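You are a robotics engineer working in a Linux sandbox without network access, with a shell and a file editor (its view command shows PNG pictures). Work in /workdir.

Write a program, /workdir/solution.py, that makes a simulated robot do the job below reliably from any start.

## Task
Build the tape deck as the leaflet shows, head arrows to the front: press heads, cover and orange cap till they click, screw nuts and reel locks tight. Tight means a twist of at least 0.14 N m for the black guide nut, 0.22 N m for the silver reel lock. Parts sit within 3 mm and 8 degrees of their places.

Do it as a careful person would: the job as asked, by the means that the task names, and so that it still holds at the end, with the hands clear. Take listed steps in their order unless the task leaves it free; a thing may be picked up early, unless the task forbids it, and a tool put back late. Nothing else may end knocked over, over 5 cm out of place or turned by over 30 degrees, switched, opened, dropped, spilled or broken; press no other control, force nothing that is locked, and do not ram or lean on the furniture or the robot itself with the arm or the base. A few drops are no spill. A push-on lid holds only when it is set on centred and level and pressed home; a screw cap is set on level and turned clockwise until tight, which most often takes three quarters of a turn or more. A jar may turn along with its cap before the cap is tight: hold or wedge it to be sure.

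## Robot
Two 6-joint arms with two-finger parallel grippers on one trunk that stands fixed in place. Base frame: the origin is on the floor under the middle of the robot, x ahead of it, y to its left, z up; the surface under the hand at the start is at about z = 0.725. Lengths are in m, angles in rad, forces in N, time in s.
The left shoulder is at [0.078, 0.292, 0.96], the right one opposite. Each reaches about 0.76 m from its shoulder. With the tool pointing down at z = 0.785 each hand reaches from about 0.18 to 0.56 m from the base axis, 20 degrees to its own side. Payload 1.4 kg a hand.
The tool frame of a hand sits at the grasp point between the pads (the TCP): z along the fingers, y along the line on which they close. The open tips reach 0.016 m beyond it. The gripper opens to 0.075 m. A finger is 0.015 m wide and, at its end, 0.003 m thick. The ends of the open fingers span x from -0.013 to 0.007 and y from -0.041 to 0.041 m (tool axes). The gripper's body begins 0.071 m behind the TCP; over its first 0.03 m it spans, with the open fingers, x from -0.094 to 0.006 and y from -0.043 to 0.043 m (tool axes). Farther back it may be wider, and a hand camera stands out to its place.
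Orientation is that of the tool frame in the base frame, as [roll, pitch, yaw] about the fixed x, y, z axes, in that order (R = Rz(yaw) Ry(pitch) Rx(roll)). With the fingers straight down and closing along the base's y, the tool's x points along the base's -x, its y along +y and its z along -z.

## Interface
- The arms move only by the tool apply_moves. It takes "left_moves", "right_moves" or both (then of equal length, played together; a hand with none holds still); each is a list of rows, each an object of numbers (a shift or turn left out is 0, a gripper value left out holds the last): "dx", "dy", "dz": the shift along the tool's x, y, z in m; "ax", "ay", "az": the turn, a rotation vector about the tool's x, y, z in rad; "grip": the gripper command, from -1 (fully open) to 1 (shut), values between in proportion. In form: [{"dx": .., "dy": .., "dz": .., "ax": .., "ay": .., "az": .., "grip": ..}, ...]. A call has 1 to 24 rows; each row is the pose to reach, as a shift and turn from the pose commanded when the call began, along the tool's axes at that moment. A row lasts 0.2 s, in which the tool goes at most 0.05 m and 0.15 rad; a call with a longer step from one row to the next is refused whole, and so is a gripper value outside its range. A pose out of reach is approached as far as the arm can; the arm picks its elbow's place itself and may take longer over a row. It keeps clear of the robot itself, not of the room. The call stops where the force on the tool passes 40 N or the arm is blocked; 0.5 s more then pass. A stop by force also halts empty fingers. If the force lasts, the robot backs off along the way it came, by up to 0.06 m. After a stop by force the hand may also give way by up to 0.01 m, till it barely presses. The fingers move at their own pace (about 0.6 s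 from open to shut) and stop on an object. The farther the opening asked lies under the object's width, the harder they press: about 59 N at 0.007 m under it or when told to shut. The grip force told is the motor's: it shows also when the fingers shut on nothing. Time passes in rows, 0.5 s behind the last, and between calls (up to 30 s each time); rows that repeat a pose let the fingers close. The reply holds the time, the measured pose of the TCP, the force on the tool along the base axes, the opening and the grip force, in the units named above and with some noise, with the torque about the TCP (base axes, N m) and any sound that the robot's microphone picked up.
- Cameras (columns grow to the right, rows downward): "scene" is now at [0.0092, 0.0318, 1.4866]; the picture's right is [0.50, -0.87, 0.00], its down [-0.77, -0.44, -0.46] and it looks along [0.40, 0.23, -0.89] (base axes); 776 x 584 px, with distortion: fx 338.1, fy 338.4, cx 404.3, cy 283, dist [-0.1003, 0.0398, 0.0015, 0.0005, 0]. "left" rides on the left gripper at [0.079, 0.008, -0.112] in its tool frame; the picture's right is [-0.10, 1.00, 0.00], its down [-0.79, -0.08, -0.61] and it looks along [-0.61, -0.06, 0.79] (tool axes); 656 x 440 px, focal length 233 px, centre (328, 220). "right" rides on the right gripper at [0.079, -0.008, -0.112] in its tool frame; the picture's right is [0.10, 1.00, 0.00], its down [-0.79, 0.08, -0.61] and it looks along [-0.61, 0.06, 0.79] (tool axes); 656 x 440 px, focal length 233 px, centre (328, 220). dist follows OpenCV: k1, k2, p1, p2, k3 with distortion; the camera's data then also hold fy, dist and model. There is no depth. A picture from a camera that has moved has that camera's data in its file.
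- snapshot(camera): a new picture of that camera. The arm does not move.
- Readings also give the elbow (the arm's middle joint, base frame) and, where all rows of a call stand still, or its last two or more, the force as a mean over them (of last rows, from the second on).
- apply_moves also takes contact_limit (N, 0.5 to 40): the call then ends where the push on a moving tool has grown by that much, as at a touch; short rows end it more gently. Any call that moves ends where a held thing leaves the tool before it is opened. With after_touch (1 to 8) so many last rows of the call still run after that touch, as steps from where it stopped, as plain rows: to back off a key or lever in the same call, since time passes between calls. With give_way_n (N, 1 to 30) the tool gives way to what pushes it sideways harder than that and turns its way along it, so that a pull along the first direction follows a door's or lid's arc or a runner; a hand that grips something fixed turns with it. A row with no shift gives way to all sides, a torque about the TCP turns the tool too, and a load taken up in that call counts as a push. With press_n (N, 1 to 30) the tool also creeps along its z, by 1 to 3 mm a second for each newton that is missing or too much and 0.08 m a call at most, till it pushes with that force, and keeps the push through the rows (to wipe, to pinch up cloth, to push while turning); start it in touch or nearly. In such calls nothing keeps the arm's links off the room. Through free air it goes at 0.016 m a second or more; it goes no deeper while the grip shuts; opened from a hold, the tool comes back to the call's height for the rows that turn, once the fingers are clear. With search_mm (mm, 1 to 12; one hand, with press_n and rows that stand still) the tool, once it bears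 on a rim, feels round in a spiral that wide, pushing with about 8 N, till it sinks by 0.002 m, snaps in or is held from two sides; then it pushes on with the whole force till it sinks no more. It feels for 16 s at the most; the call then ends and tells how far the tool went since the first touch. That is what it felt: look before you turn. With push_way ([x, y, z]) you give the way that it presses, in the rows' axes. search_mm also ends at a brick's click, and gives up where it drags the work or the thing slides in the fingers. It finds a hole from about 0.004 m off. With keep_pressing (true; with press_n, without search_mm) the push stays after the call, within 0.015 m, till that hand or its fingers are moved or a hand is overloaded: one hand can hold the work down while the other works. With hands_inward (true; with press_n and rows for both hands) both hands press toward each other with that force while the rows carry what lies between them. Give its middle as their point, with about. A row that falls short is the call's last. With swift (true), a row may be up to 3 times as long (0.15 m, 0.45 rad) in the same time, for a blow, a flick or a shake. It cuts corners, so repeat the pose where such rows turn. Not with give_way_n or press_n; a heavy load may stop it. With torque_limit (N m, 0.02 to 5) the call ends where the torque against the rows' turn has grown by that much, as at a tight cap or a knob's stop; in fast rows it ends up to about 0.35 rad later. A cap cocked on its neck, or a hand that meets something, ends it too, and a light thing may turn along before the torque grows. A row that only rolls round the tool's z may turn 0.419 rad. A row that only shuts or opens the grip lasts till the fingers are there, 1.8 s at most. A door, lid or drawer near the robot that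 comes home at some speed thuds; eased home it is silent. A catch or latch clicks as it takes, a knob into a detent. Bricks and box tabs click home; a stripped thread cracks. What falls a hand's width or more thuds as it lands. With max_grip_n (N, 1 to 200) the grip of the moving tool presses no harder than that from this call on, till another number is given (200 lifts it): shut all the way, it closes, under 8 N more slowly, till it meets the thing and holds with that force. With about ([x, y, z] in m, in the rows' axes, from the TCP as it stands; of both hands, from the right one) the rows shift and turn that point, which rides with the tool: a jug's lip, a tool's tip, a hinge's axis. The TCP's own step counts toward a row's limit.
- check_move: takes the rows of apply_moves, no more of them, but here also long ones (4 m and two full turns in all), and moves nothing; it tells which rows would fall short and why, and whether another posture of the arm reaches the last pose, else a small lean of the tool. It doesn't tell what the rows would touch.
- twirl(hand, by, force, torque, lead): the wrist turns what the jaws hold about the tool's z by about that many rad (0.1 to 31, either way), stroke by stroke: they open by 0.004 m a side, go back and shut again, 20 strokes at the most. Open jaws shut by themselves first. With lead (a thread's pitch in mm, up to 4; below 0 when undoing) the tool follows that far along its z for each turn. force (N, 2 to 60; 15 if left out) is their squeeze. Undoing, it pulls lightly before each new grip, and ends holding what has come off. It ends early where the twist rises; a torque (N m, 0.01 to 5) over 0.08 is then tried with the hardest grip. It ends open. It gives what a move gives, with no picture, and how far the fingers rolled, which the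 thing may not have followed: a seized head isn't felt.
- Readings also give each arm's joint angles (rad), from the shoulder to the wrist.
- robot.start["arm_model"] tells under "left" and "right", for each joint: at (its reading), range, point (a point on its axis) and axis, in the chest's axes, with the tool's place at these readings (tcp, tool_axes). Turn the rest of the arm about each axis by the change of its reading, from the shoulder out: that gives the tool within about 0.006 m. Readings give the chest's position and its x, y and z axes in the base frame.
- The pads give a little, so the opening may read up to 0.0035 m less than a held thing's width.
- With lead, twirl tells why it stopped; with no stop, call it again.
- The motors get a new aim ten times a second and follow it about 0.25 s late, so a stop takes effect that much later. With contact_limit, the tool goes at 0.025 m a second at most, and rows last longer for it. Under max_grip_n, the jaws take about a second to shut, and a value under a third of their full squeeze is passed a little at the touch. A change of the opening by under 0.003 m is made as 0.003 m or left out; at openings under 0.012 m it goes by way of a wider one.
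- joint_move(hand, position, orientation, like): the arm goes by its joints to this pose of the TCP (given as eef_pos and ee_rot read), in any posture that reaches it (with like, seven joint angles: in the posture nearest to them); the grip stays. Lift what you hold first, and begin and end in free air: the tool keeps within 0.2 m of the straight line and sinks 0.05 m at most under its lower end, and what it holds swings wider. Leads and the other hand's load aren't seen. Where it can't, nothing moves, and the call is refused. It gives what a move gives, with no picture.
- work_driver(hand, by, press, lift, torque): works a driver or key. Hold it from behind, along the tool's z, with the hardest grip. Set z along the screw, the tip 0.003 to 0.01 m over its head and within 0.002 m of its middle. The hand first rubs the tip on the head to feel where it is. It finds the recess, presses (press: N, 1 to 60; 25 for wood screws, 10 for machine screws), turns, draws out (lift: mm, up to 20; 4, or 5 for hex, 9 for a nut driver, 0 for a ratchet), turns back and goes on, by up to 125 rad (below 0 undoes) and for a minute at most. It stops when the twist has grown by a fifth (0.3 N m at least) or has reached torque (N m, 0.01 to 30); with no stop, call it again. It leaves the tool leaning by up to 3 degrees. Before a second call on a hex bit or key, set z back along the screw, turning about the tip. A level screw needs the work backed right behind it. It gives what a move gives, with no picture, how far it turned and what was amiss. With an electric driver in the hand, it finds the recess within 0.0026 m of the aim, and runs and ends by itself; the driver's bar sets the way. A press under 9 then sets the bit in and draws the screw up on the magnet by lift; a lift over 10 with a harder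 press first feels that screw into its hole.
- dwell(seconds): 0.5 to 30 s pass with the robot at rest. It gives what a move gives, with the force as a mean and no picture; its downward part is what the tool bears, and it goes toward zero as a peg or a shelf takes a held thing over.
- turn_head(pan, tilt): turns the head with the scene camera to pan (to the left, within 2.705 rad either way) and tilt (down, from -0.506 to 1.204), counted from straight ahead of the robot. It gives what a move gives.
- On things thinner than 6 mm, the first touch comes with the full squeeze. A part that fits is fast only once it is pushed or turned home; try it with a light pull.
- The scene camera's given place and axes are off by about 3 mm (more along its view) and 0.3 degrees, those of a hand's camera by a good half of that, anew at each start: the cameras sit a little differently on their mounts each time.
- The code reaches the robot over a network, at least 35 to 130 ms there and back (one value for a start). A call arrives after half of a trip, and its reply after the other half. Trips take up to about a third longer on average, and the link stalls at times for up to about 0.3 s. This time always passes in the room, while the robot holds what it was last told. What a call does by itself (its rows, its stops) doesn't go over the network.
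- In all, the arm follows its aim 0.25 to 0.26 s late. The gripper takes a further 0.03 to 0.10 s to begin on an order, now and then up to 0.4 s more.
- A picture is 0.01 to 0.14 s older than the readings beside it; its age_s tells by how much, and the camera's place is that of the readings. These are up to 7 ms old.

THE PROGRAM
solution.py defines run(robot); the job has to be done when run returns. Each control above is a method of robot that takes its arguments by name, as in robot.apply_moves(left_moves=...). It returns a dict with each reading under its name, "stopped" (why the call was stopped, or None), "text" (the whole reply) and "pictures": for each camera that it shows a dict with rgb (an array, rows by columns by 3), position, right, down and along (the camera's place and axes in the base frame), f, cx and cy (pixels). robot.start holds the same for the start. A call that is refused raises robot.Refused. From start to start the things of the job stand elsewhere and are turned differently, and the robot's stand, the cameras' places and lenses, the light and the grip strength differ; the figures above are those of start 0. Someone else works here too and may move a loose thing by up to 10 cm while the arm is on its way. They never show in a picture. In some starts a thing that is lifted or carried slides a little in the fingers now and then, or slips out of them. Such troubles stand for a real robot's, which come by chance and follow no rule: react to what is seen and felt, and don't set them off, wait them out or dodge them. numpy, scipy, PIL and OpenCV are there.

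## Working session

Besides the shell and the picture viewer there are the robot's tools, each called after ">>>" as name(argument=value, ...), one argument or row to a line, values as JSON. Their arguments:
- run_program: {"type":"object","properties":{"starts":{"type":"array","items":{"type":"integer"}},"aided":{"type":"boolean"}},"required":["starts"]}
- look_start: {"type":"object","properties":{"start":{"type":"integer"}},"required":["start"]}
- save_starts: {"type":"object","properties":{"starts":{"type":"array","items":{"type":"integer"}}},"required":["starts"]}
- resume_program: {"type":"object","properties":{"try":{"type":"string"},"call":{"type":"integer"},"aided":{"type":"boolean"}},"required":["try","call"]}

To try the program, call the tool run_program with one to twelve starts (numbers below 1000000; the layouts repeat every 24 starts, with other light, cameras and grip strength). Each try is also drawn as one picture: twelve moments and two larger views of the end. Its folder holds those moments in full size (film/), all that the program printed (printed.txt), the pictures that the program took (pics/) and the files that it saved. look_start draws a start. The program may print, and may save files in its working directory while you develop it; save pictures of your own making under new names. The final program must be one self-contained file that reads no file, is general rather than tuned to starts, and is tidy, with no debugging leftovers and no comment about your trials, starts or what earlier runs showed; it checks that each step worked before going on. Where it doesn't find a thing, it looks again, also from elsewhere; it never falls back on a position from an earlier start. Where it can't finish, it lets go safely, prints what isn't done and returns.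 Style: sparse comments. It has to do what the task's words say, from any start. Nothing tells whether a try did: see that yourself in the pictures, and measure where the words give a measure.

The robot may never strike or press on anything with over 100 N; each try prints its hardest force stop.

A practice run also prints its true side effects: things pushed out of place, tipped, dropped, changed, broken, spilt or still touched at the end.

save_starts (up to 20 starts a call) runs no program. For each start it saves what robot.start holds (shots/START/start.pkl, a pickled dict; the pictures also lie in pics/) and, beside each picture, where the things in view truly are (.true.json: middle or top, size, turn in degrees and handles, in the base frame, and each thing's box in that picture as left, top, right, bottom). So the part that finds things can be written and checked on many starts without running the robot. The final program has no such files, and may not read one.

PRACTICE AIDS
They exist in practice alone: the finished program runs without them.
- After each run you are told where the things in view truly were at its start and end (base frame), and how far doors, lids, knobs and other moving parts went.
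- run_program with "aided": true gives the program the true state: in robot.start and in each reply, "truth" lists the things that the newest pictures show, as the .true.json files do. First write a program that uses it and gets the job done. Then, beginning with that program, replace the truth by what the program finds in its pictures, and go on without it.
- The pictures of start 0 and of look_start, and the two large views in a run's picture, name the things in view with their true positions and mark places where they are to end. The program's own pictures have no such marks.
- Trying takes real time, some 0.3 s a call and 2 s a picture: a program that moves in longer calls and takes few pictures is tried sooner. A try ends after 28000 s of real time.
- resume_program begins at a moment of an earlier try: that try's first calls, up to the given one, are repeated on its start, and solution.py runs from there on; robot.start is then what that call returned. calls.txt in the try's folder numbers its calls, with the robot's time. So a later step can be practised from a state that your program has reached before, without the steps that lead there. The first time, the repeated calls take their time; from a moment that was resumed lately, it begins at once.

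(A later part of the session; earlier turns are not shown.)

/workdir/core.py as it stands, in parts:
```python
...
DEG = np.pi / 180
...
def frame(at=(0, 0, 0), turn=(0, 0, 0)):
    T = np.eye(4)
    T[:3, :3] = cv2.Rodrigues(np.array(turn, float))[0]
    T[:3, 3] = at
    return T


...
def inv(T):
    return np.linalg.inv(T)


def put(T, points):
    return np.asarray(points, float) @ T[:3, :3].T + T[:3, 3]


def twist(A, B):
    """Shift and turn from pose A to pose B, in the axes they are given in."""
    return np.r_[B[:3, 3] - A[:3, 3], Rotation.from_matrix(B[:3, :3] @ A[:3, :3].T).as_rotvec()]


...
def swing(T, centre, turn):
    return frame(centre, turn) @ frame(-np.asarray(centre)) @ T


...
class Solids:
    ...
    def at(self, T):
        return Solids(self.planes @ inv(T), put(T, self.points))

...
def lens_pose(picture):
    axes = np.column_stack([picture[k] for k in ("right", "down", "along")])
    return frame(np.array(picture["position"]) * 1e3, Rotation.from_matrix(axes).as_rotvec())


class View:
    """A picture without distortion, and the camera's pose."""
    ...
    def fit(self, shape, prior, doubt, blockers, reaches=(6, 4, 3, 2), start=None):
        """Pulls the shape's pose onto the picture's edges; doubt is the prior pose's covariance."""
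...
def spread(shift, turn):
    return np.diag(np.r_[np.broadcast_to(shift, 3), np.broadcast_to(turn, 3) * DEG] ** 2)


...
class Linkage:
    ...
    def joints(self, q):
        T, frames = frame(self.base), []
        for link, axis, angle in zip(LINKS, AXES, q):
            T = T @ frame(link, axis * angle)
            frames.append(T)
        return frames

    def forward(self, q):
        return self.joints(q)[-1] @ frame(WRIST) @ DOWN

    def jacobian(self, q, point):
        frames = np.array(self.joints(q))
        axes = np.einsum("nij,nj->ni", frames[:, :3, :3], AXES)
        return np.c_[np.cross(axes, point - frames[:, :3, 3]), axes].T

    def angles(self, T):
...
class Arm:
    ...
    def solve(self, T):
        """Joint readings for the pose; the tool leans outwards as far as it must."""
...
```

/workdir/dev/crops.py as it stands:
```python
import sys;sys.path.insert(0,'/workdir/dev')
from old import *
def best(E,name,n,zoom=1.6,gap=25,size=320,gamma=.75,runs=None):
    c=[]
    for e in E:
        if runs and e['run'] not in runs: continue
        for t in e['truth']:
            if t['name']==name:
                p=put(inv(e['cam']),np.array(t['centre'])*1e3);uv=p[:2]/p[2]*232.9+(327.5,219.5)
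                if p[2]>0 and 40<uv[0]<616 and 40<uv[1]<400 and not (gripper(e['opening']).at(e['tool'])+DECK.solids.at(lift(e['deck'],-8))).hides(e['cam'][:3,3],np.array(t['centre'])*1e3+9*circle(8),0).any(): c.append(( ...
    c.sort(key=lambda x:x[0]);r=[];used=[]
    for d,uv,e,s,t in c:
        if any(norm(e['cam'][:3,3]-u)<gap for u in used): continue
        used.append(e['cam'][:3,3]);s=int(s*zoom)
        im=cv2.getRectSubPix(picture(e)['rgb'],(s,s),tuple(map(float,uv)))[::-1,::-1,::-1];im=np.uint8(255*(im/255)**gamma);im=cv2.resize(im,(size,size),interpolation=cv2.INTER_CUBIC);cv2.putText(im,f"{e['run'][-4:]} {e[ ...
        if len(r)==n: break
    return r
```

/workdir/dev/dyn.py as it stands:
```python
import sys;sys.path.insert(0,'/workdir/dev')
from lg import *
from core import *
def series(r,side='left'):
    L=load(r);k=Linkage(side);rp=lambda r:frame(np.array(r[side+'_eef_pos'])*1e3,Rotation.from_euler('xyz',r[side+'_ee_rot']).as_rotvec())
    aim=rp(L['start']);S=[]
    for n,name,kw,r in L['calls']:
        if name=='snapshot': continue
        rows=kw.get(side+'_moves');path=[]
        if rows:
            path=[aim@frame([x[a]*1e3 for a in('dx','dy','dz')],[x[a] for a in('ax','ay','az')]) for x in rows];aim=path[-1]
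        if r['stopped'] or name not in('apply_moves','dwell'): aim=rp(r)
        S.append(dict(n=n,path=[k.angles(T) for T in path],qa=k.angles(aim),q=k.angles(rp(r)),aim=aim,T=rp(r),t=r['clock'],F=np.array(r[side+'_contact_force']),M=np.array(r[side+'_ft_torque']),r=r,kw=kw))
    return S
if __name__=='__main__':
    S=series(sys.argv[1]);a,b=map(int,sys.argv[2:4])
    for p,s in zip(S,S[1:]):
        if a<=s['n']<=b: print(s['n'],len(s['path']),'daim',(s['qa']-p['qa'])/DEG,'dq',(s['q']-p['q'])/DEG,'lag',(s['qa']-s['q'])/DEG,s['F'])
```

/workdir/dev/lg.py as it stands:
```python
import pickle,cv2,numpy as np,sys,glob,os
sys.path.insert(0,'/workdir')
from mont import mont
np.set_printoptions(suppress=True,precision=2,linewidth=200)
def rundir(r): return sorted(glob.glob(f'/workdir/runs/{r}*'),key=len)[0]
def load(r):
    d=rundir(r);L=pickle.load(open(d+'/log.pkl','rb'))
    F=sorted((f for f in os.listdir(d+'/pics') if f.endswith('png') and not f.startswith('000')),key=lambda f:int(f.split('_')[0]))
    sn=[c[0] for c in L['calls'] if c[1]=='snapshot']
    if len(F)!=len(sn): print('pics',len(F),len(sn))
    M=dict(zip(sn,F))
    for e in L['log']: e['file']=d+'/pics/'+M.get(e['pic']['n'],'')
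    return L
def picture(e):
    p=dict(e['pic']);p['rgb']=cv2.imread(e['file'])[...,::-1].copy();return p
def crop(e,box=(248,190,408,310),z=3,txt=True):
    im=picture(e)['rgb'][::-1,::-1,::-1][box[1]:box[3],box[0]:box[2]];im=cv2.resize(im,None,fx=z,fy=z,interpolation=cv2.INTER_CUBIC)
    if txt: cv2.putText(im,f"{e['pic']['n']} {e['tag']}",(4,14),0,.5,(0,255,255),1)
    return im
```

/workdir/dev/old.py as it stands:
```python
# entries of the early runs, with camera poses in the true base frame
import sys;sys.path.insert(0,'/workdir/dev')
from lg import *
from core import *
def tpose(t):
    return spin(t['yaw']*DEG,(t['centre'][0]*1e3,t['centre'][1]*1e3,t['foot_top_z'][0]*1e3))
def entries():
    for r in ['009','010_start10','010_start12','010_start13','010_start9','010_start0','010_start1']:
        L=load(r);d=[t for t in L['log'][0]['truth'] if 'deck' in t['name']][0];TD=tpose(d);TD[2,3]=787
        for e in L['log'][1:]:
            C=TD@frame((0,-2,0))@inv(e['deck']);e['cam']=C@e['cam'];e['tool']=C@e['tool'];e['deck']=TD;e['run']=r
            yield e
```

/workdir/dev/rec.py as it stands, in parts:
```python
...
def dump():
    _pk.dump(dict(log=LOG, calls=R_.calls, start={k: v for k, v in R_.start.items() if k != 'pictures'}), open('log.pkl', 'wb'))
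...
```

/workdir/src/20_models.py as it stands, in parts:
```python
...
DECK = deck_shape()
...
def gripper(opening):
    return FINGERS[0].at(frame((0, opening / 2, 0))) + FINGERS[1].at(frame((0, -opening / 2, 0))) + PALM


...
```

View /workdir/v/a.png

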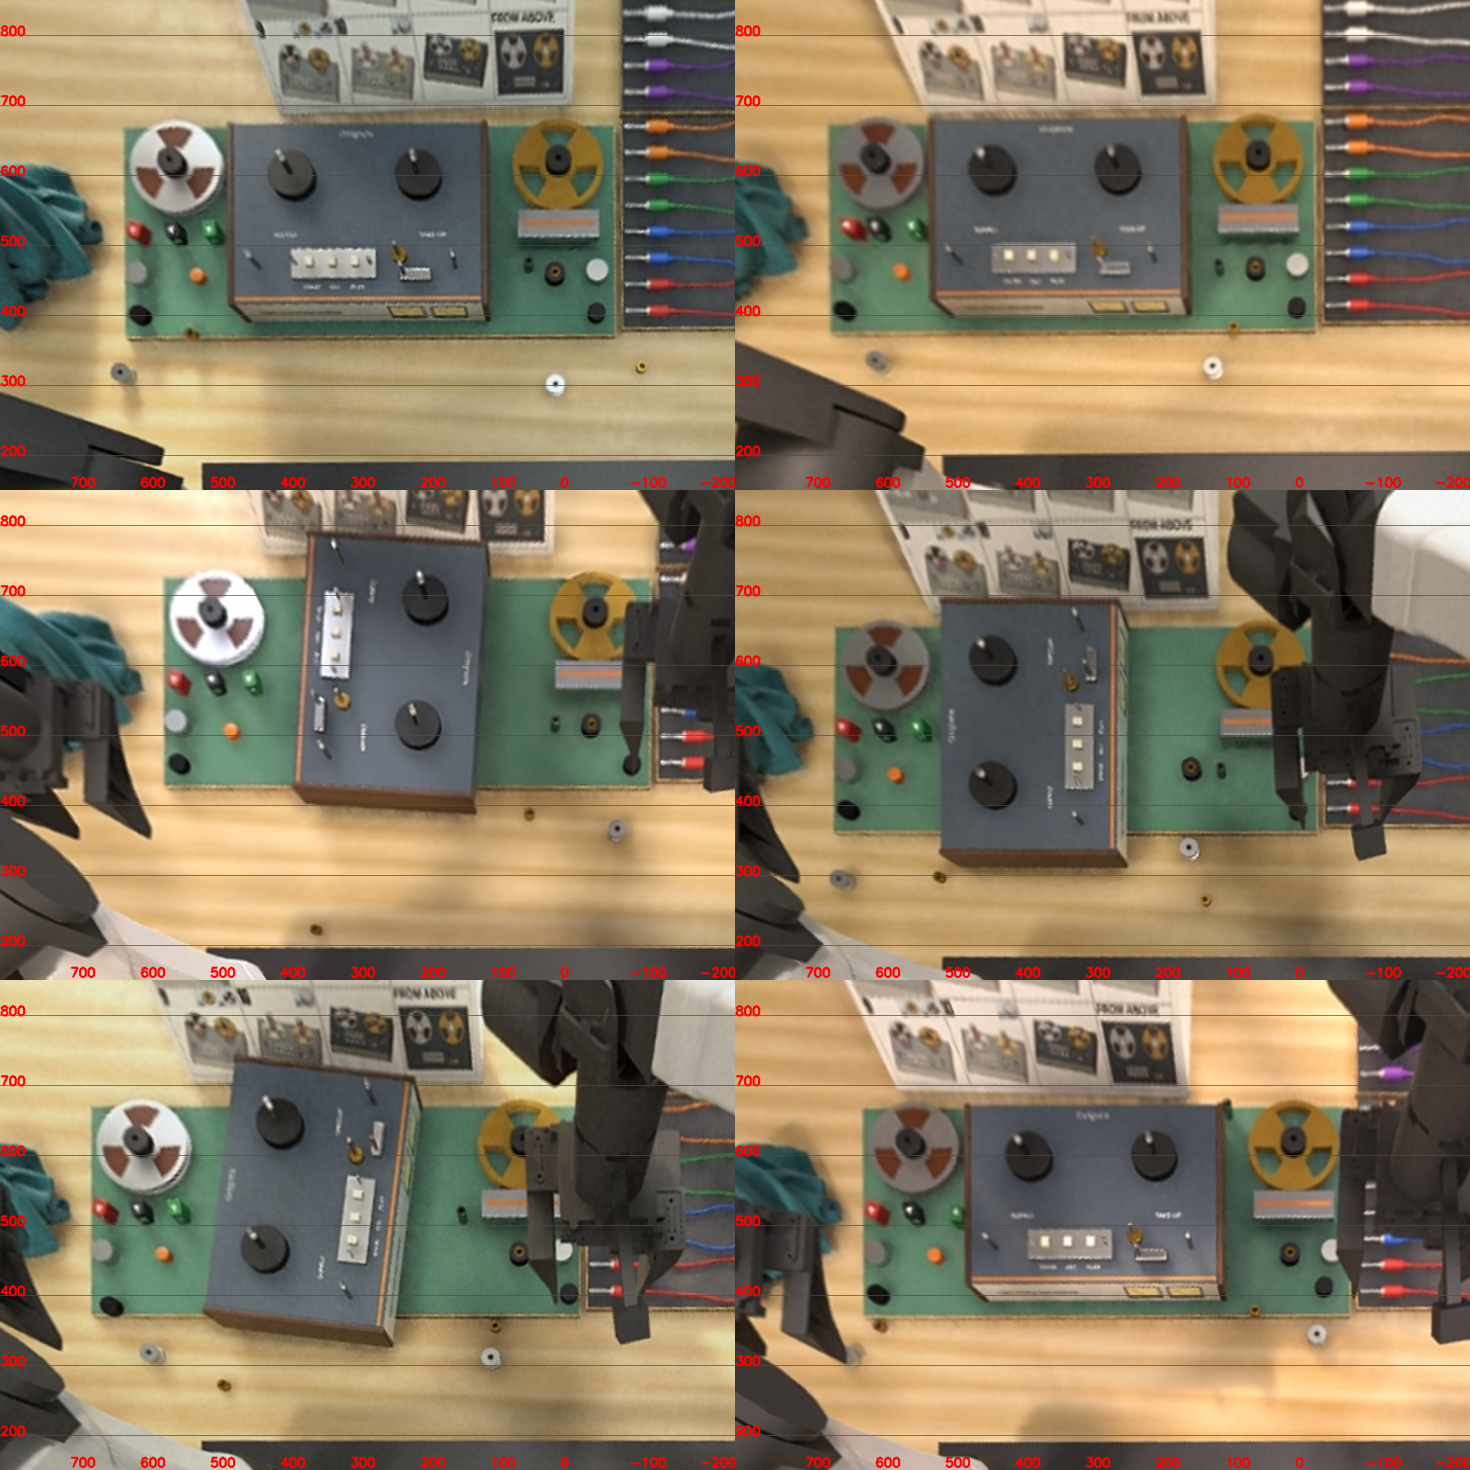

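```bash
cd /workdir && ls runs/010_start0 && head -c 1500 runs/010_start0/calls.txt | head -8 && cat > /tmp/a.py <<'E'
import sys;sys.path.insert(0,'/workdir/dev')
from dyn import *
k=Linkage('left');X=[];Y=[]
for s in series('009'):
    if s['F'][2]>10 and not s['r']['stopped'] and len(s['path'])<10 and 'press_n' not in s['kw']:
        tau=-k.jacobian(s['q'],s['T'][:3,3]).T@np.r_[s['F']/1e3,s['M']];X.append(tau);Y.append(s['qa']-s['q'])
        if len(X)%6==0: print(s['n'],s['F'],s['M'],tau,(s['qa']-s['q'])/DEG,twist(s['T'],s['aim'])[:3])
X=np.array(X);Y=np.array(Y);print(len(X),(X*Y).sum(0)/(Y*Y).sum(0),[np.corrcoef(X[:,i],Y[:,i])[0,1].round(3) for i in range(6)])
X=[];Y=[]
for s in series('010_start19'):
    tau=-k.jacobian(s['q'],s['T'][:3,3]).T@np.r_[s['F']/1e3,s['M']];X.append(tau);Y.append(s['qa']-s['q'])
X=np.array(X);Y=np.array(Y);print(len(X),(X*Y).sum(0)/(Y*Y).sum(0),[np.corrcoef(X[:,i],Y[:,i])[0,1].round(3) for i in range(6)])
E
python /tmp/a.py; grep -n STROKE -A0 runs/010_start0/out.txt | cut -c1-230; grep -n "dither" runs/010_start19/out.txt | cut -c1-200
```

```text
calls.txt
film
film.png
log.pkl
out.txt
pics
printed.txt
solution.py
1 4.0 s apply_moves
2 7.9 s apply_moves
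3 8.1 s snapshot
4 12.1 s apply_moves
5 12.3 s snapshot
6 15.8 s apply_moves
7 15.9 s snapshot
8 19.8 s apply_moves
89 [-4.3 -0.1 30.1] [-0.1   0.72 -0.01] [-0.09  9.61  4.71 -1.33 -0.01 -0.01] [ 0.04  7.03  3.24 -9.93 -0.27 -0.1 ] [ -0.19  -0.44 -54.68]
161 [-1.5 -1.  22.1] [-0.07  0.61  0.07] [ 0.32  7.27  4.08 -0.6  -0.06  0.13] [ 0.21  5.05  2.48 -6.91 -0.54  0.46] [ -0.67  -0.13 -40.28]
237 [ 0.7 -0.8 13.7] [0.06 0.26 0.01] [ 0.27  4.8   2.98 -0.17  0.14 -0.05] [ 0.04  2.92  2.16 -4.96  0.13 -0.01] [ -0.68   0.67 -27.01]
243 [-4.9  0.6 34.9] [0.13 0.59 0.01] [-0.09 11.25  4.99 -2.1   0.03  0.  ] [  0.24   8.29   3.74 -12.32   0.04  -0.17] [  0.82   1.77 -67.  ]
520 [ 2.8 -0.4 13.6] [-0.05  0.07 -0.03] [ 0.85  5.35  3.08  0.02  0.39 -0.08] [ 0.55  3.39  1.9  -2.67  2.01 -0.23] [-17.87  -2.51 -28.49]
947 [ 1.3  0.  11.2] [ 0.03 -0.04  0.02] [ 0.05  5.44  3.26  0.42 -0.   -0.02] [ -0.28   8.75 -20.94  11.96  -0.14   0.38] [24.03 -0.42 19.48]
1020 [-0.4  0.6 11.1] [-0.1   0.11 -0.03] [-0.2   4.76  2.52 -0.14  0.06  0.02] [  0.59   4.81 -14.59   5.06   0.48  -0.47] [43.   -2.63 26.83]
43 [ 2.07 75.98  0.21  3.3  10.72  3.91] [np.float64(0.044), np.float64(0.871), np.float64(0.646), np.float64(0.279), np.float64(0.799), np.float64(0.441)]
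74 [  6.2   -0.87  25.32 -14.06   6.74   7.4 ] [np.float64(0.049), np.float64(0.028), np.float64(0.399), np.float64(-0.191), np.float64(0.234), np.float64(0.161)]
70:72   STROKE 0 None [0.07, -0.06, 0.01] [ 3.26 -1.92  0.27] [14.55 -3.18 -9.71 -1.38 -2.35  0.45] truth [ 14.   -1.   -4.5 -17.    3. ] ["left joints allow a turn about the tool's z of: [1.396, -2.793]"]
--
73:77   STROKE 1 None [0.01, -0.11, 0.12] [-0.43 -0.84  0.74] [ 0.94 -0.72 -7.87 -0.36  0.35  0.7 ] truth [ 24.   18.  -20.5  27.   27. ] ["left joints allow a turn about the tool's z of: [1.396, -2.793]"]
--
76:82   STROKE 2 None [0.09, -0.01, 0.05] [ 5.48 -3.44  1.8 ] [ 1.26 -1.74 -8.08 -0.48  0.23  0.42] truth [ 32.   21.  -26.5  18.    0. ] ["left joints allow a turn about the tool's z of: [1.396, -2.793]"]
--
79:87   STROKE 3 None [0.07, 0.0, 0.05] [-0.95 -0.2   3.74] [-1.11  1.59 -3.32  0.35  0.75  0.57] truth [ 33.   23.  -26.5  17.    0. ] ["left joints allow a turn about the tool's z of: [1.396, -2.793]"]
--
82:92   STROKE 4 None [0.0, -0.05, 0.07] [0.55 0.   4.14] [-2.2   3.26 -2.98  0.8   1.24  0.77] truth [ 33.   23.  -26.5  17.    0. ] ["left joints allow a turn about the tool's z of: [1.396, -2.793]"]
--
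85:97   STROKE 5 None [0.01, -0.02, 0.06] [-3.43  0.75  4.07] [-1.4   2.34 -3.14  0.34  0.77  0.7 ] truth [ 33.   23.  -26.5  17.    0. ] ["left joints allow a turn about the tool's z of: [1.396, -2.793]"]
--
88:102   STROKE 6 None [0.07, 0.01, 0.05] [ 0.45 -0.56  3.95] [-1.89  2.67 -2.88  0.52  0.9   1.03] truth [ 33.   23.  -26.5  17.    0. ] ["left joints allow a turn about the tool's z of: [1.396, -2.793]"]
--
91:107   STROKE 7 None [0.11, -0.01, 0.04] [ 1.56 -1.65  3.58] [-2.67  3.61 -2.93  0.63  0.97  0.75] truth [ 33.   23.  -26.5  17.    0. ] ["left joints allow a turn about the tool's z of: [1.396, -2.793]"]
--
94:112   STROKE 8 None [-0.02, -0.03, 0.04] [-1.02  0.03  3.42] [-3.03  4.44 -2.86  0.84  0.96  0.59] truth [ 33.   23.  -26.5  17.    0. ] ["left joints allow a turn about the tool's z of: [1.396, -2.793]"]
--
97:117   STROKE 9 None [0.08, -0.02, 0.06] [ 1.65 -1.6   3.68] [-1.53  3.26 -2.87  0.69  0.86  0.66] truth [ 33.   23.  -26.5  17.    0. ] ["left joints allow a turn about the tool's z of: [1.396, -2.793]"]
--
100:122   STROKE 10 None [0.08, 0.01, 0.07] [ 2.34 -1.58  3.49] [-1.57  3.07 -2.9   0.6   0.77  1.06] truth [ 33.   24.  -26.5  17.    0. ] ["left joints allow a turn about the tool's z of: [1.396, -2.793]"]
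--
103:127   STROKE 11 None [0.05, -0.03, 0.08] [ 3.9  -2.33  3.55] [-2.36  2.79 -2.8   0.59  1.04  0.74] truth [ 33.   24.  -26.5  17.    0. ] ["left joints allow a turn about the tool's z of: [1.396, -2.793]"]
--
106:132   STROKE 12 None [0.09, -0.02, 0.08] [ 3.14 -2.05  4.32] [-1.2   2.3  -3.02  0.45  0.81  0.99] truth [ 33.   24.  -26.5  17.    0. ] ["left joints allow a turn about the tool's z of: [1.396, -2.793]"]
--
109:137   STROKE 13 None [0.15, 0.03, 0.1] [ 3.45 -1.95  4.47] [-2.02  4.51 -2.54  0.65  0.94  0.81] truth [ 33.   24.  -26.5  17.    0. ] ["left joints allow a turn about the tool's z of: [1.396, -2.793]"]
63:66 dither 2 [-0.29 -0.1   0.64] [ 0.06  0.09 -0.   -0.09 -0.09  0.03] [1.8 0.1 0.7]
64:67 dither 2 [-0.85  0.5   0.2 ] [-0.06  0.09 -0.12 -0.08 -0.02  0.04] [-2.   0.1 -0.9]
65:68 dither 2 [0.2  0.28 1.05] [-0.01  0.23 -0.09  0.09 -0.09 -0.03] [ 0.5  0.5 -0.5]
66:69 dither 2 [ 1.    0.22 -0.01] [ 0.02 -0.24  0.38 -0.14 -0.09  0.13] [1.5 0.3 0.3]
67:70 dither 2 [-0.22  0.14 -0.64] [ 0.02 -0.15  0.06 -0.08 -0.03  0.19] [-0.2  0.3  0.6]
68:71 dither 4 [ 0.28  0.66 -0.77] [-0.08 -0.39  0.39 -0.29 -0.03  0.1 ] [ 0.4 -0.1 -0.1]
69:72 dither 4 [-0.44 -0.2  -1.87] [-0.   -0.1  -0.3   0.28  0.03 -0.2 ] [ 1.2  0.2 -1. ]
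70:73 dither 4 [-0.19 -0.01  0.3 ] [-0.03  0.17 -0.19  0.13  0.09  0.07] [0.3 0.  0.3]
71:74 dither 4 [-0.24  0.25  0.21] [-0.01  0.18 -0.22  0.15 -0.02  0.11] [-1.7  0.7 -0.8]
72:75 dither 4 [-0.66  0.64 -1.22] [-0.11 -0.07 -0.2   0.1   0.04  0.02] [ 0.9  0.7 -0.6]
```

```bash
cd /workdir && cat > /tmp/a.py <<'E'
import sys;sys.path.insert(0,'/workdir/dev')
from crops import *
from dyn import series
E=pickle.load(open('/tmp/E.pkl','rb'));k=Linkage('left');K=np.array([80,80,80,10,10,10.])
prev=None
for e in E:
    if e['tag'] in('down','searched') and prev is not None and e['run'] in('009',):
        def trueq(e,T0,big):
            v=View(picture(e),T0);B=gripper(e['opening']).at(T0@inv(e['cam'])@e['tool']);best=None
            for a in (np.arange(-7,7.1,1) if big else [0]):
                st=swing(e['deck'],T0[:3,3],T0[:3,0]*a*DEG)
                f=v.fit(DECK,e['deck'],spread(10,3),B,(10,6,4,3,2,2),st)
                if best is None or f.hits>best.hits: best=f
            cam=e['deck']@inv(best.pose)@T0;return k.angles(cam@inv(e['cam'])@e['tool']),best,cam@inv(e['cam'])@e['tool']
        qa,fa,Ta=trueq(prev,prev['cam'],0);T0=k.forward(qa+e['q']-prev['q'])@inv(prev['tool'])@prev['cam']
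        qb,fb,Tb=trueq(e,T0,1);lag=k.angles(e['aim'])-e['q']
        print(e['pic']['n'],fb.hits,round(fb.share,2),'lag',lag/DEG,'hid',((qb-qa)-(e['q']-prev['q']))/DEG,twist(k.forward(qa+e['q']-prev['q']),Tb)/[1,1,1,DEG,DEG,DEG])
    prev=e
E
python /tmp/a.py
```

```text
92 347 0.87 lag [  0.04   8.63   3.81 -12.46  -0.25  -0.12] hid [ 0.15 -1.56 -0.25  1.07  0.09  0.  ] [ 0.87  1.34 10.86  0.14 -0.74  0.17]
166 219 0.76 lag [  0.24   8.45   3.8  -11.73  -0.96   1.96] hid [-0.25 -1.47 -0.3   1.12  0.22 -0.08] [ 0.76 -1.05 10.53  0.18 -0.64 -0.32]
244 302 0.82 lag [  0.23   8.24   3.86 -12.44   0.09  -0.16] hid [ 0.13 -1.4  -0.35  1.05 -0.04 -0.03] [ 1.32  0.66 10.44 -0.09 -0.69  0.1 ]
312 262 0.72 lag [ 0.04  0.68  2.   -2.59  0.35 -0.06] hid [-0.14 -0.06 -0.14  0.29  0.02  0.03] [-0.53 -0.88  1.11  0.04  0.09 -0.11]
374 252 0.75 lag [ 0.22  0.88  1.56 -2.22  0.11 -0.05] hid [-0.08 -0.15 -0.08  0.2   0.03 -0.02] [-0.14 -0.41  1.36  0.03 -0.04 -0.1 ]
439 253 0.72 lag [ 0.02  1.04  1.25 -1.94  0.05 -0.07] hid [ 0.05 -0.17 -0.01  0.18  0.02  0.05] [-0.42  0.25  1.3   0.02  0.01  0.1 ]
499 201 0.7 lag [-0.03  0.82  1.5  -2.03 -0.05 -0.08] hid [-0.08 -0.12 -0.05  0.28  0.04  0.06] [-0.83 -0.22  1.16  0.08  0.09 -0.02]
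551 282 0.8 lag [ 0.18  1.05  1.64 -2.59 -0.17 -0.17] hid [-0.1  -0.16 -0.03  0.26  0.01  0.01] [-0.36 -0.8   1.38 -0.01  0.06 -0.1 ]
616 181 0.79 lag [ 0.19  1.26  1.15 -2.53  0.31 -0.23] hid [ 0.11 -0.34  0.15  0.23 -0.08 -0.04] [-0.6   0.91  2.02 -0.06  0.06  0.07]
677 285 0.8 lag [ 0.08  1.53  0.93 -2.18 -0.08  0.17] hid [-0.03 -0.14 -0.01  0.23  0.    0.04] [-0.55 -0.4   1.07 -0.02  0.08  0.01]
746 205 0.75 lag [-0.1   0.49  0.75 -1.57  0.27 -0.02] hid [-0.03 -0.2   0.09  0.12 -0.    0.05] [-0.59 -0.06  1.13  0.    0.01  0.02]
811 146 0.79 lag [-0.01  1.06  0.64 -1.25  0.31 -0.22] hid [-0.04 -0.19  0.09 -0.06 -0.09  0.  ] [ 0.16 -0.56  1.17 -0.06 -0.17 -0.08]
875 69 0.47 lag [-0.01  0.75  0.18 -0.24  0.02 -0.01] hid [ 0.03 -0.01 -0.27  0.33 -0.01  0.04] [ 0.27  0.15  1.05 -0.01  0.06  0.05]
878 72 0.52 lag [-0.06 -0.07  0.11 -0.09  0.15  0.02] hid [ 0.15 -0.69  0.73 -0.59 -0.19 -0.13] [-0.64  1.04  2.76 -0.17 -0.51 -0.07]
948 94 0.45 lag [ 0.01 -0.46 -1.39 -5.31 -2.31  0.62] hid [-0.07 -0.38  0.35  0.01 -0.03 -0.03] [-0.8  -0.69  1.62 -0.02 -0.02 -0.1 ]
1022 162 0.65 lag [  0.3   -0.35  -1.32 -10.14   0.8   -0.22] hid [ 0.13 -0.61  0.46 -0.02  0.04 -0.08] [-0.64  1.39  2.77  0.01 -0.17  0.06]
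```

```bash
cd /workdir && cat > /tmp/a.py <<'E'
import sys;sys.path.insert(0,'/workdir/dev')
from crops import *
from scipy.optimize import least_squares
E=pickle.load(open('/tmp/E.pkl','rb'));k=Linkage('left');FLEX=np.array([.1,.17,.08,.09,.09,.09])
import os
if not os.path.exists('/tmp/D.pkl'):
  D={}
  for e in E:
    lag=k.angles(e['aim'])-e['q']
    if e['hits']<60 or abs(lag).max()>2*DEG: continue
    v=View(picture(e),e['cam']);B=gripper(e['opening']).at(e['tool'])
    f=v.fit(DECK,e['deck'],spread(6,1.5),B,(5,3,2,2))
    if f.hits>90 and f.share>.7: D.setdefault(e['run'],[]).append((e['q'],lag,inv(f.pose)@e['cam'],f,e['deck'],e['pic'],e['tag']))
  pickle.dump(D,open('/tmp/D.pkl','wb'))
D=pickle.load(open('/tmp/D.pkl','rb'))
def lever(q):
    F=k.joints(q);c=put(F[-1],(-10,0,-50));return k.jacobian(q,c)[2]/300
for r,L in D.items():
  M=inv(k.forward(L[0][0]))@lens_pose(L[0][5])
  for mode in(0,1,2):
    def res(x,raw=False):
        o=[]
        for q,lag,C,f,TD,_,tag in L:
            qq=q+x[:6]-(FLEX*lag if mode==2 else 0)+(x[18:24]*lever(q) if mode else 0)
            cam=frame(x[6:9],x[9:12])@k.forward(qq)@M@frame(x[12:15],x[15:18]);d=twist(cam@inv(C),TD)
            tip=put(cam@inv(M),(0,0,0))-put(TD@C@frame(-x[12:15])@inv(M),(0,0,0))
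            o.append(tip if raw else np.linalg.solve(np.linalg.cholesky(f.doubt+spread(.5,.12)),d))
        return np.array(o) if raw else np.r_[np.ravel(o),x/np.r_[[.04]*6,[6]*3,[.005]*3,[1.2]*3,[.004]*3,[.05]*6]]
    s=least_squares(res,np.zeros(24),loss='soft_l1',x_scale='jac',max_nfev=8);print(r,len(L),mode,round(s.cost,1),res(s.x,1).std(0),s.x[:6]/DEG,s.x[18:]/DEG)
E
python /tmp/a.py
```

```text
009 93 0 814.1 [1.26 2.93 0.9 ] [ 0.06  0.48  0.54  1.44  0.41 -0.31] [0. 0. 0. 0. 0. 0.]
009 93 1 757.8 [1.31 2.71 0.76] [ 0.09  0.28  0.36  1.23  0.39 -0.31] [-0.   -0.16 -0.45 -1.77 -0.91 -1.11]
009 93 2 758.8 [1.29 2.7  0.84] [ 0.09  0.29  0.35  1.22  0.41 -0.3 ] [ 0.   -0.17 -0.45 -1.52 -2.25 -1.09]
010_start10 17 0 36.0 [0.4  0.94 0.76] [ 0.13 -0.16  0.28  0.89 -0.55  1.47] [0. 0. 0. 0. 0. 0.]
010_start10 17 1 35.7 [0.41 0.94 0.84] [ 0.15 -0.1   0.19  0.84 -0.58  1.49] [-0.    0.09 -0.24  0.79 -0.26  0.09]
010_start10 17 2 41.0 [0.4  0.85 1.07] [ 0.07 -0.33  0.17  0.86 -0.45  1.56] [ 0.   -0.01 -0.37  0.68 -0.52  0.09]
010_start12 15 0 39.2 [0.49 0.93 0.63] [ 0.11  0.03  0.33 -0.37 -1.01 -2.98] [0. 0. 0. 0. 0. 0.]
010_start12 15 1 38.8 [0.46 0.92 0.66] [ 0.12 -0.29  0.25 -0.39 -1.02 -2.96] [ 0.   -0.12 -0.13 -0.83 -2.8  -0.04]
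010_start12 15 2 42.0 [0.52 0.84 0.87] [ 0.09 -0.39  0.28 -0.36 -0.97 -2.95] [ 0.   -0.17 -0.08 -0.58 -3.64 -0.03]
010_start13 16 0 46.0 [0.87 1.29 0.71] [ 0.04 -0.17 -0.3  -1.04 -0.71 -0.52] [0. 0. 0. 0. 0. 0.]
010_start13 16 1 45.3 [0.87 1.35 0.71] [ 0.03 -0.1  -0.2  -0.92 -0.73 -0.52] [ 0.    0.04  0.32  0.68  3.31 -0.12]
010_start13 16 2 56.8 [0.66 1.54 1.  ] [ 0.06 -0.11 -0.24 -0.95 -0.69 -0.51] [ 0.    0.02  0.37  0.43  0.78 -0.12]
010_start9 16 0 90.5 [0.61 1.92 0.58] [-0.14  0.45 -1.02 -2.56  0.55  1.52] [0. 0. 0. 0. 0. 0.]
010_start9 16 1 70.5 [0.85 3.07 0.82] [-0.04 -0.05 -0.67 -1.88  0.29  1.34] [ 0.   -0.23  0.62 -2.82  3.56 -0.17]
010_start9 16 2 115.4 [0.97 2.16 1.17] [ 0.06 -0.22 -0.61 -1.25  0.31  1.24] [-0.   -0.26  0.58 -4.41 -5.36 -0.42]
010_start0 22 0 98.2 [0.87 0.84 1.08] [-0.13  0.18  0.45  1.38  3.29 -2.02] [0. 0. 0. 0. 0. 0.]
010_start0 22 1 106.1 [0.95 1.96 1.12] [-0.05  0.1   0.26  0.72  3.29 -1.99] [-0.    0.07 -0.4  -1.7  -7.58  0.03]
010_start0 22 2 106.0 [0.76 1.54 1.23] [-0.09  0.04  0.3   0.84  3.1  -2.19] [ -0.     0.14  -0.5   -1.44 -17.42   0.14]
010_start1 5 0 9.7 [0.65 1.73 0.66] [-0.26  0.25 -1.32 -1.17 -0.38 -0.86] [0. 0. 0. 0. 0. 0.]
010_start1 5 1 26.1 [0.59 0.88 1.05] [-0.18 -0.05 -0.3  -1.01 -0.18 -0.69] [ 0.   -0.04  0.4   0.54  0.67 -0.11]
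010_start1 5 2 44.1 [0.59 1.3  1.29] [-0.11 -0.01 -0.19 -0.96 -0.08 -0.68] [-0.   -0.02  0.26  1.24  0.12 -0.09]
```

```bash
cd /workdir && cat > /tmp/a.py <<'E'
import sys;sys.path.insert(0,'/workdir/dev')
from crops import *
k=Linkage('left')
D=pickle.load(open('/tmp/D.pkl','rb'))
for r in ('009','010_start9','010_start0'):
  L=D[r];M=inv(k.forward(L[0][0]))@lens_pose(L[0][5]);print(r)
  for q,lag,C,f,TD,p,tag in L[::2 if r=='009' else 1]:
    T=TD@C@inv(M);print(p['n'],tag[:5],f.hits,(q/DEG).round(),(k.angles(T)-q)/DEG,round(lag[0]/DEG,2))
E
python /tmp/a.py
```

```text
009
5 deck 372 [ -4.  20.  -5. -25.   1.   4.] [-0.46  3.07 -3.39  3.87  0.71 -0.27] -0.2
10 deck 327 [-11.  23.   5. -36.   8.  62.] [ 0.02  3.24 -3.66  4.03  0.41 -0.71] -0.14
14 surve 171 [ 50.  28.  -9. -23.  -0.  -1.] [-1.93  1.38 -1.26  3.3   0.17  1.22] 0.22
19 surve 95 [-53.  35. -20. -19.  -1.   2.] [ 1.1   2.91 -3.01  4.09  0.87 -1.86] -0.34
49 hover 374 [  5.  27.  13. -53.  -1.  -4.] [-0.73  2.86 -3.49  4.19  0.72 -0.06] 0.07
61 hover 367 [  5.  28.  12. -54.  -1.  -4.] [-0.83  2.91 -3.66  4.32  0.66 -0.07] 0.2
73 hover 356 [  5.  28.  13. -54.  -1.  -4.] [-0.79  2.84 -3.57  4.25  0.61 -0.06] -0.01
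98 above 176 [ 37.  63. -48. -31. -16. -50.] [-1.29  4.14 -6.88  6.15  0.69  0.56] 0.07
131 hover 228 [ -3.  29.  12. -43.  19.  94.] [-0.24  3.   -3.7   4.12  0.26 -0.43] -0.1
141 hover 226 [ -3.  28.  12. -43.  19.  94.] [-0.52  2.94 -3.69  4.13  0.26 -0.4 ] 0.02
170 after 233 [ -3.  26.   9. -38.  20.  93.] [-0.48  3.   -3.55  3.91  0.27 -0.46] 0.0
201 hover 331 [ -4.  32.   6. -46.  -0.   4.] [-0.42  3.03 -4.01  4.65  0.62 -0.35] 0.03
213 hover 320 [ -4.  32.   7. -48.  -0.   5.] [-0.35  2.97 -3.94  4.55  0.64 -0.36] 0.03
225 hover 316 [ -4.  33.   7. -49.  -0.   5.] [-0.52  2.89 -3.88  4.52  0.74 -0.34] 0.19
250 above 128 [-32.  57. -37. -24.  -1.   1.] [ 0.44  4.42 -7.08  6.38  0.89 -1.21] 0.01
284 hover 281 [-12.  41. -10. -34.  -1.   1.] [-0.12  3.49 -4.9   5.03  0.6  -0.69] 0.08
295 hover 277 [-12.  40.  -9. -34.  -1.   1.] [ 0.01  3.43 -4.76  4.96  0.64 -0.68] -0.1
316 after 331 [-12.  39. -14. -28.  -1.   1.] [-0.2   3.67 -5.06  5.03  0.74 -0.56] 0.12
349 hover 254 [-11.  34.   1. -39.  -1.  28.] [-0.14  3.22 -4.3   4.67  0.7  -0.53] 0.02
361 hover 240 [-12.  34.   2. -39.  -1.  28.] [-0.09  3.18 -4.19  4.55  0.77 -0.54] 0.02
378 after 276 [-11.  32.  -3. -32.  -1.  28.] [-0.37  3.15 -3.94  4.25  0.75 -0.48] 0.14
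411 hover 276 [ 16.  38.  -6. -35.  -1.  -0.] [-0.85  2.81 -3.85  4.44  0.37  0.23] -0.1
423 hover 274 [ 16.  38.  -6. -36.  -1.  -0.] [-1.06  2.75 -3.88  4.48  0.36  0.19] 0.2
439 down 253 [ 16.  39.  -5. -38.  -0.  -0.] [-1.    2.6  -3.83  4.69  0.38  0.26] 0.02
469 hover 232 [-23.  42. -14. -31.  -1.   1.] [ 0.17  3.4  -4.72  4.95  0.67 -1.09] 0.16
481 hover 222 [-23.  42. -13. -32.  -1.   1.] [ 0.28  3.39 -4.76  4.96  0.66 -1.04] -0.18
489 hover 219 [-23.  42. -13. -32.  -1.   1.] [ 0.34  3.35 -4.65  4.84  0.67 -1.1 ] 0.08
530 hover 290 [ 16.  39.  -6. -36.  -1.  -0.] [-0.98  2.68 -3.79  4.43  0.42  0.23] -0.03
540 hover 271 [ 16.  38.  -6. -36.  -0.  -0.] [-0.91  2.79 -3.88  4.52  0.36  0.25] 0.25
555 after 330 [ 16.  36. -10. -29.  -0.  -0.] [-1.03  2.76 -3.67  4.24  0.36  0.24] 0.17
578 hover 242 [-23.  42. -14. -32.  -0.   1.] [ 0.43  3.35 -4.57  4.79  0.59 -1.19] 0.03
590 hover 223 [-23.  42. -14. -32.  -1.   1.] [ 0.28  3.47 -4.9   5.01  0.65 -1.11] 0.05
598 hover 222 [-23.  43. -14. -32.  -1.   1.] [ 0.1   3.47 -4.91  5.07  0.71 -1.  ] 0.14
642 hover 327 [ 16.  38.  -7. -34.  -1.  -0.] [-0.83  2.78 -3.79  4.4   0.4   0.21] -0.06
654 hover 313 [ 16.  38.  -7. -35.  -0.  -0.] [-1.06  2.79 -3.87  4.47  0.39  0.24] 0.15
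666 hover 298 [ 16.  38.  -6. -36.  -0.  -0.] [-1.05  2.78 -3.92  4.53  0.39  0.24] 0.11
682 twirl 283 [ 16.  39.  -5. -37.  -0.  -0.] [-1.11  2.74 -3.87  4.6   0.38  0.27] -0.04
687 after 332 [ 16.  37. -10. -30.  -0.  -0.] [-1.12  2.8  -3.75  4.3   0.4   0.28] -0.05
715 hover 237 [-23.  42. -14. -31.  -1.   1.] [ 0.13  3.54 -4.85  5.05  0.67 -1.  ] -0.1
727 hover 219 [-23.  42. -13. -32.  -1.   1.] [ 0.28  3.36 -4.59  4.83  0.71 -1.09] -0.12
739 hover 223 [-23.  42. -13. -33.  -1.   1.] [ 0.16  3.43 -4.75  5.    0.75 -1.09] -0.21
749 twirl 153 [ -30.   29.   13.  -46.   -0. -118.] [ 0.71  2.99 -3.42  4.04  0.92 -1.49] -0.16
753 twirl 138 [ -31.   30.   14.  -46.   -1. -118.] [ 0.67  2.76 -3.38  4.04  0.68 -1.4 ] -0.17
777 hover 162 [  7.  32.   1. -67.  -1.   0.] [-0.73  2.98 -3.87  4.59  0.97 -0.17] -0.16
789 hover 160 [  7.  32.   2. -68.  -1.   0.] [-0.69  2.98 -3.87  4.64  1.03 -0.18] -0.03
801 hover 157 [  7.  33.   2. -69.  -1.   0.] [-0.75  2.99 -4.    4.79  1.01 -0.14] -0.12
815 after 155 [  7.  31.  -2. -62.  -1.   0.] [-0.81  3.11 -3.96  4.63  0.9  -0.17] 0.03
010_start9
5 deck 411 [  3.  20.  -5. -25.  -1.  -3.] [ 0.17 -3.82  3.58 -2.85  0.19  1.62] -0.39
7 deck 345 [  8.  30.  -6. -25.  -4. -59.] [ 0.7  -3.55  3.89 -3.54 -0.03  0.91] 0.21
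10 deck 340 [ -4.  27.  -1. -29.   8.  52.] [-0.4  -3.51  3.68 -3.18  0.24  2.23] -0.28
14 surve 174 [-28.  50. -44.  -4.  -0.  -2.] [-0.89 -5.49  8.35 -5.93  0.56  2.57] 0.14
33 hover 152 [ 12.  52. -31. -36.  -0.  -2.] [ 0.28 -4.9   7.78 -5.7   0.07  1.57] -0.19
35 hover 142 [ 11.  51. -28. -39.  -0.  -2.] [ 0.32 -4.74  7.44 -5.49  0.11  1.63] -0.2
39 searc 134 [ 11.  45. -16. -52.   1.  -1.] [ 0.29 -4.43  6.47 -5.11  0.3   1.68] -0.04
44 strok 246 [ 13.  54. -35. -32. -14. -41.] [ 0.51 -5.12  8.25 -6.2   0.01  1.23] 0.23
49 strok 265 [ 13.  56. -33. -32. -11. -40.] [ 0.79 -4.9   8.03 -6.02  0.12  1.23] -0.13
59 strok 233 [ 13.  55. -28. -38. -12. -39.] [ 0.78 -4.64  7.37 -5.72  0.08  1.28] -0.05
64 strok 191 [ 12.  55. -29. -41. -14. -40.] [ 0.42 -4.57  7.43 -5.93 -0.08  1.21] 0.39
74 strok 184 [ 12.  55. -28. -43. -14. -40.] [ 0.45 -4.62  7.45 -5.94 -0.1   1.2 ] 0.5
79 strok 103 [ 10.  53. -25. -43.   9.  24.] [-0.01 -4.52  7.28 -5.68  0.18  1.86] -0.04
84 strok 113 [ 11.  52. -23. -45.   5.  13.] [ 0.2  -4.34  6.91 -5.3  -0.06  1.57] 0.1
87 after 148 [ 11.  50. -28. -37.   5.  12.] [ 0.17 -4.48  6.94 -5.17  0.07  1.68] 0.05
89 end 402 [ -0.  16.   3. -29.   0.  -2.] [ 0.13 -3.76  3.17 -2.47  0.37  1.78] 0.1
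010_start0
5 deck 383 [ -5.  20.  -5. -25.   0.   5.] [-1.59  1.75 -2.22  2.    3.66 -1.22] 0.04
7 deck 347 [  3.  25.   2. -31.  -7. -49.] [-2.    1.44 -1.87  1.63  3.43 -0.91] -0.06
10 deck 316 [-10.  24.   3. -32.   5.  62.] [-1.15  1.56 -2.17  2.33  3.57 -1.56] -0.18
12 surve 217 [ 33.  50. -46.  -6.  -3.   1.] [-1.69  0.71 -0.62  1.31  2.92 -1.1 ] -0.13
14 surve 157 [-33.  52. -49.  -5.  -3.   2.] [-1.21  5.35 -9.26  5.68  4.35 -1.61] -0.04
23 hover 252 [-22.  43. -17. -28.  -3.   2.] [-1.31  2.33 -3.7   2.79  3.95 -1.67] 0.1
25 hover 237 [-21.  44. -14. -31.  -4.   2.] [-1.3   2.31 -3.75  2.9   4.02 -1.64] 0.05
29 searc 220 [-21.  46. -17. -29.  -5.   1.] [-0.99  2.23 -3.98  3.26  3.86 -1.73] 0.02
33 after 243 [-22.  46. -23. -24.  -4.   2.] [-1.05  2.65 -4.25  3.04  3.96 -1.68] 0.1
42 hover 238 [-22.  44. -16. -29.  -3.   2.] [-1.22  2.29 -3.68  2.78  4.01 -1.66] 0.07
44 hover 236 [-22.  44. -15. -31.  -4.   2.] [-1.23  2.35 -3.79  2.86  4.08 -1.59] 0.25
48 searc 163 [-22.  49. -14. -35.  -4.   1.] [-1.04  2.19 -3.94  3.31  4.06 -1.71] 0.05
68 searc 212 [-20.  39.  -7. -42.  -6.   1.] [-1.41  1.91 -3.27  2.78  3.82 -1.57] 0.04
70 relax 206 [-20.  40.  -7. -43.  -4.   1.] [-1.37  2.08 -3.34  2.73  3.94 -1.6 ] 0.03
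77 strok 123 [-24.  40.  -3. -42.  -7. -35.] [-1.45  2.16 -3.39  2.6   3.9  -1.45] -0.18
82 strok 135 [-24.  41.  -1. -45.  -7. -35.] [-1.49  2.09 -3.24  2.52  3.99 -1.43] -0.12
87 strok 138 [-24.  41.  -1. -45.  -7. -35.] [-1.37  2.03 -3.26  2.6   4.03 -1.48] -0.18
97 strok 137 [-24.  41.  -1. -45.  -7. -35.] [-1.41  2.07 -3.29  2.63  4.14 -1.44] -0.23
122 strok 137 [-24.  41.  -1. -45.  -6. -35.] [-1.38  1.97 -3.12  2.48  4.03 -1.48] -0.28
132 strok 142 [-24.  41.  -1. -45.  -7. -35.] [-1.47  1.99 -3.16  2.54  4.17 -1.4 ] -0.25
143 after 334 [-19.  38.  -5. -37.  -1.  39.] [-1.33  2.01 -2.87  2.48  4.02 -1.64] -0.0
145 end 383 [  2.  12.   8. -33.  -3.   2.] [-1.78  1.47 -1.61  1.68  3.61 -1.15] 0.12
```

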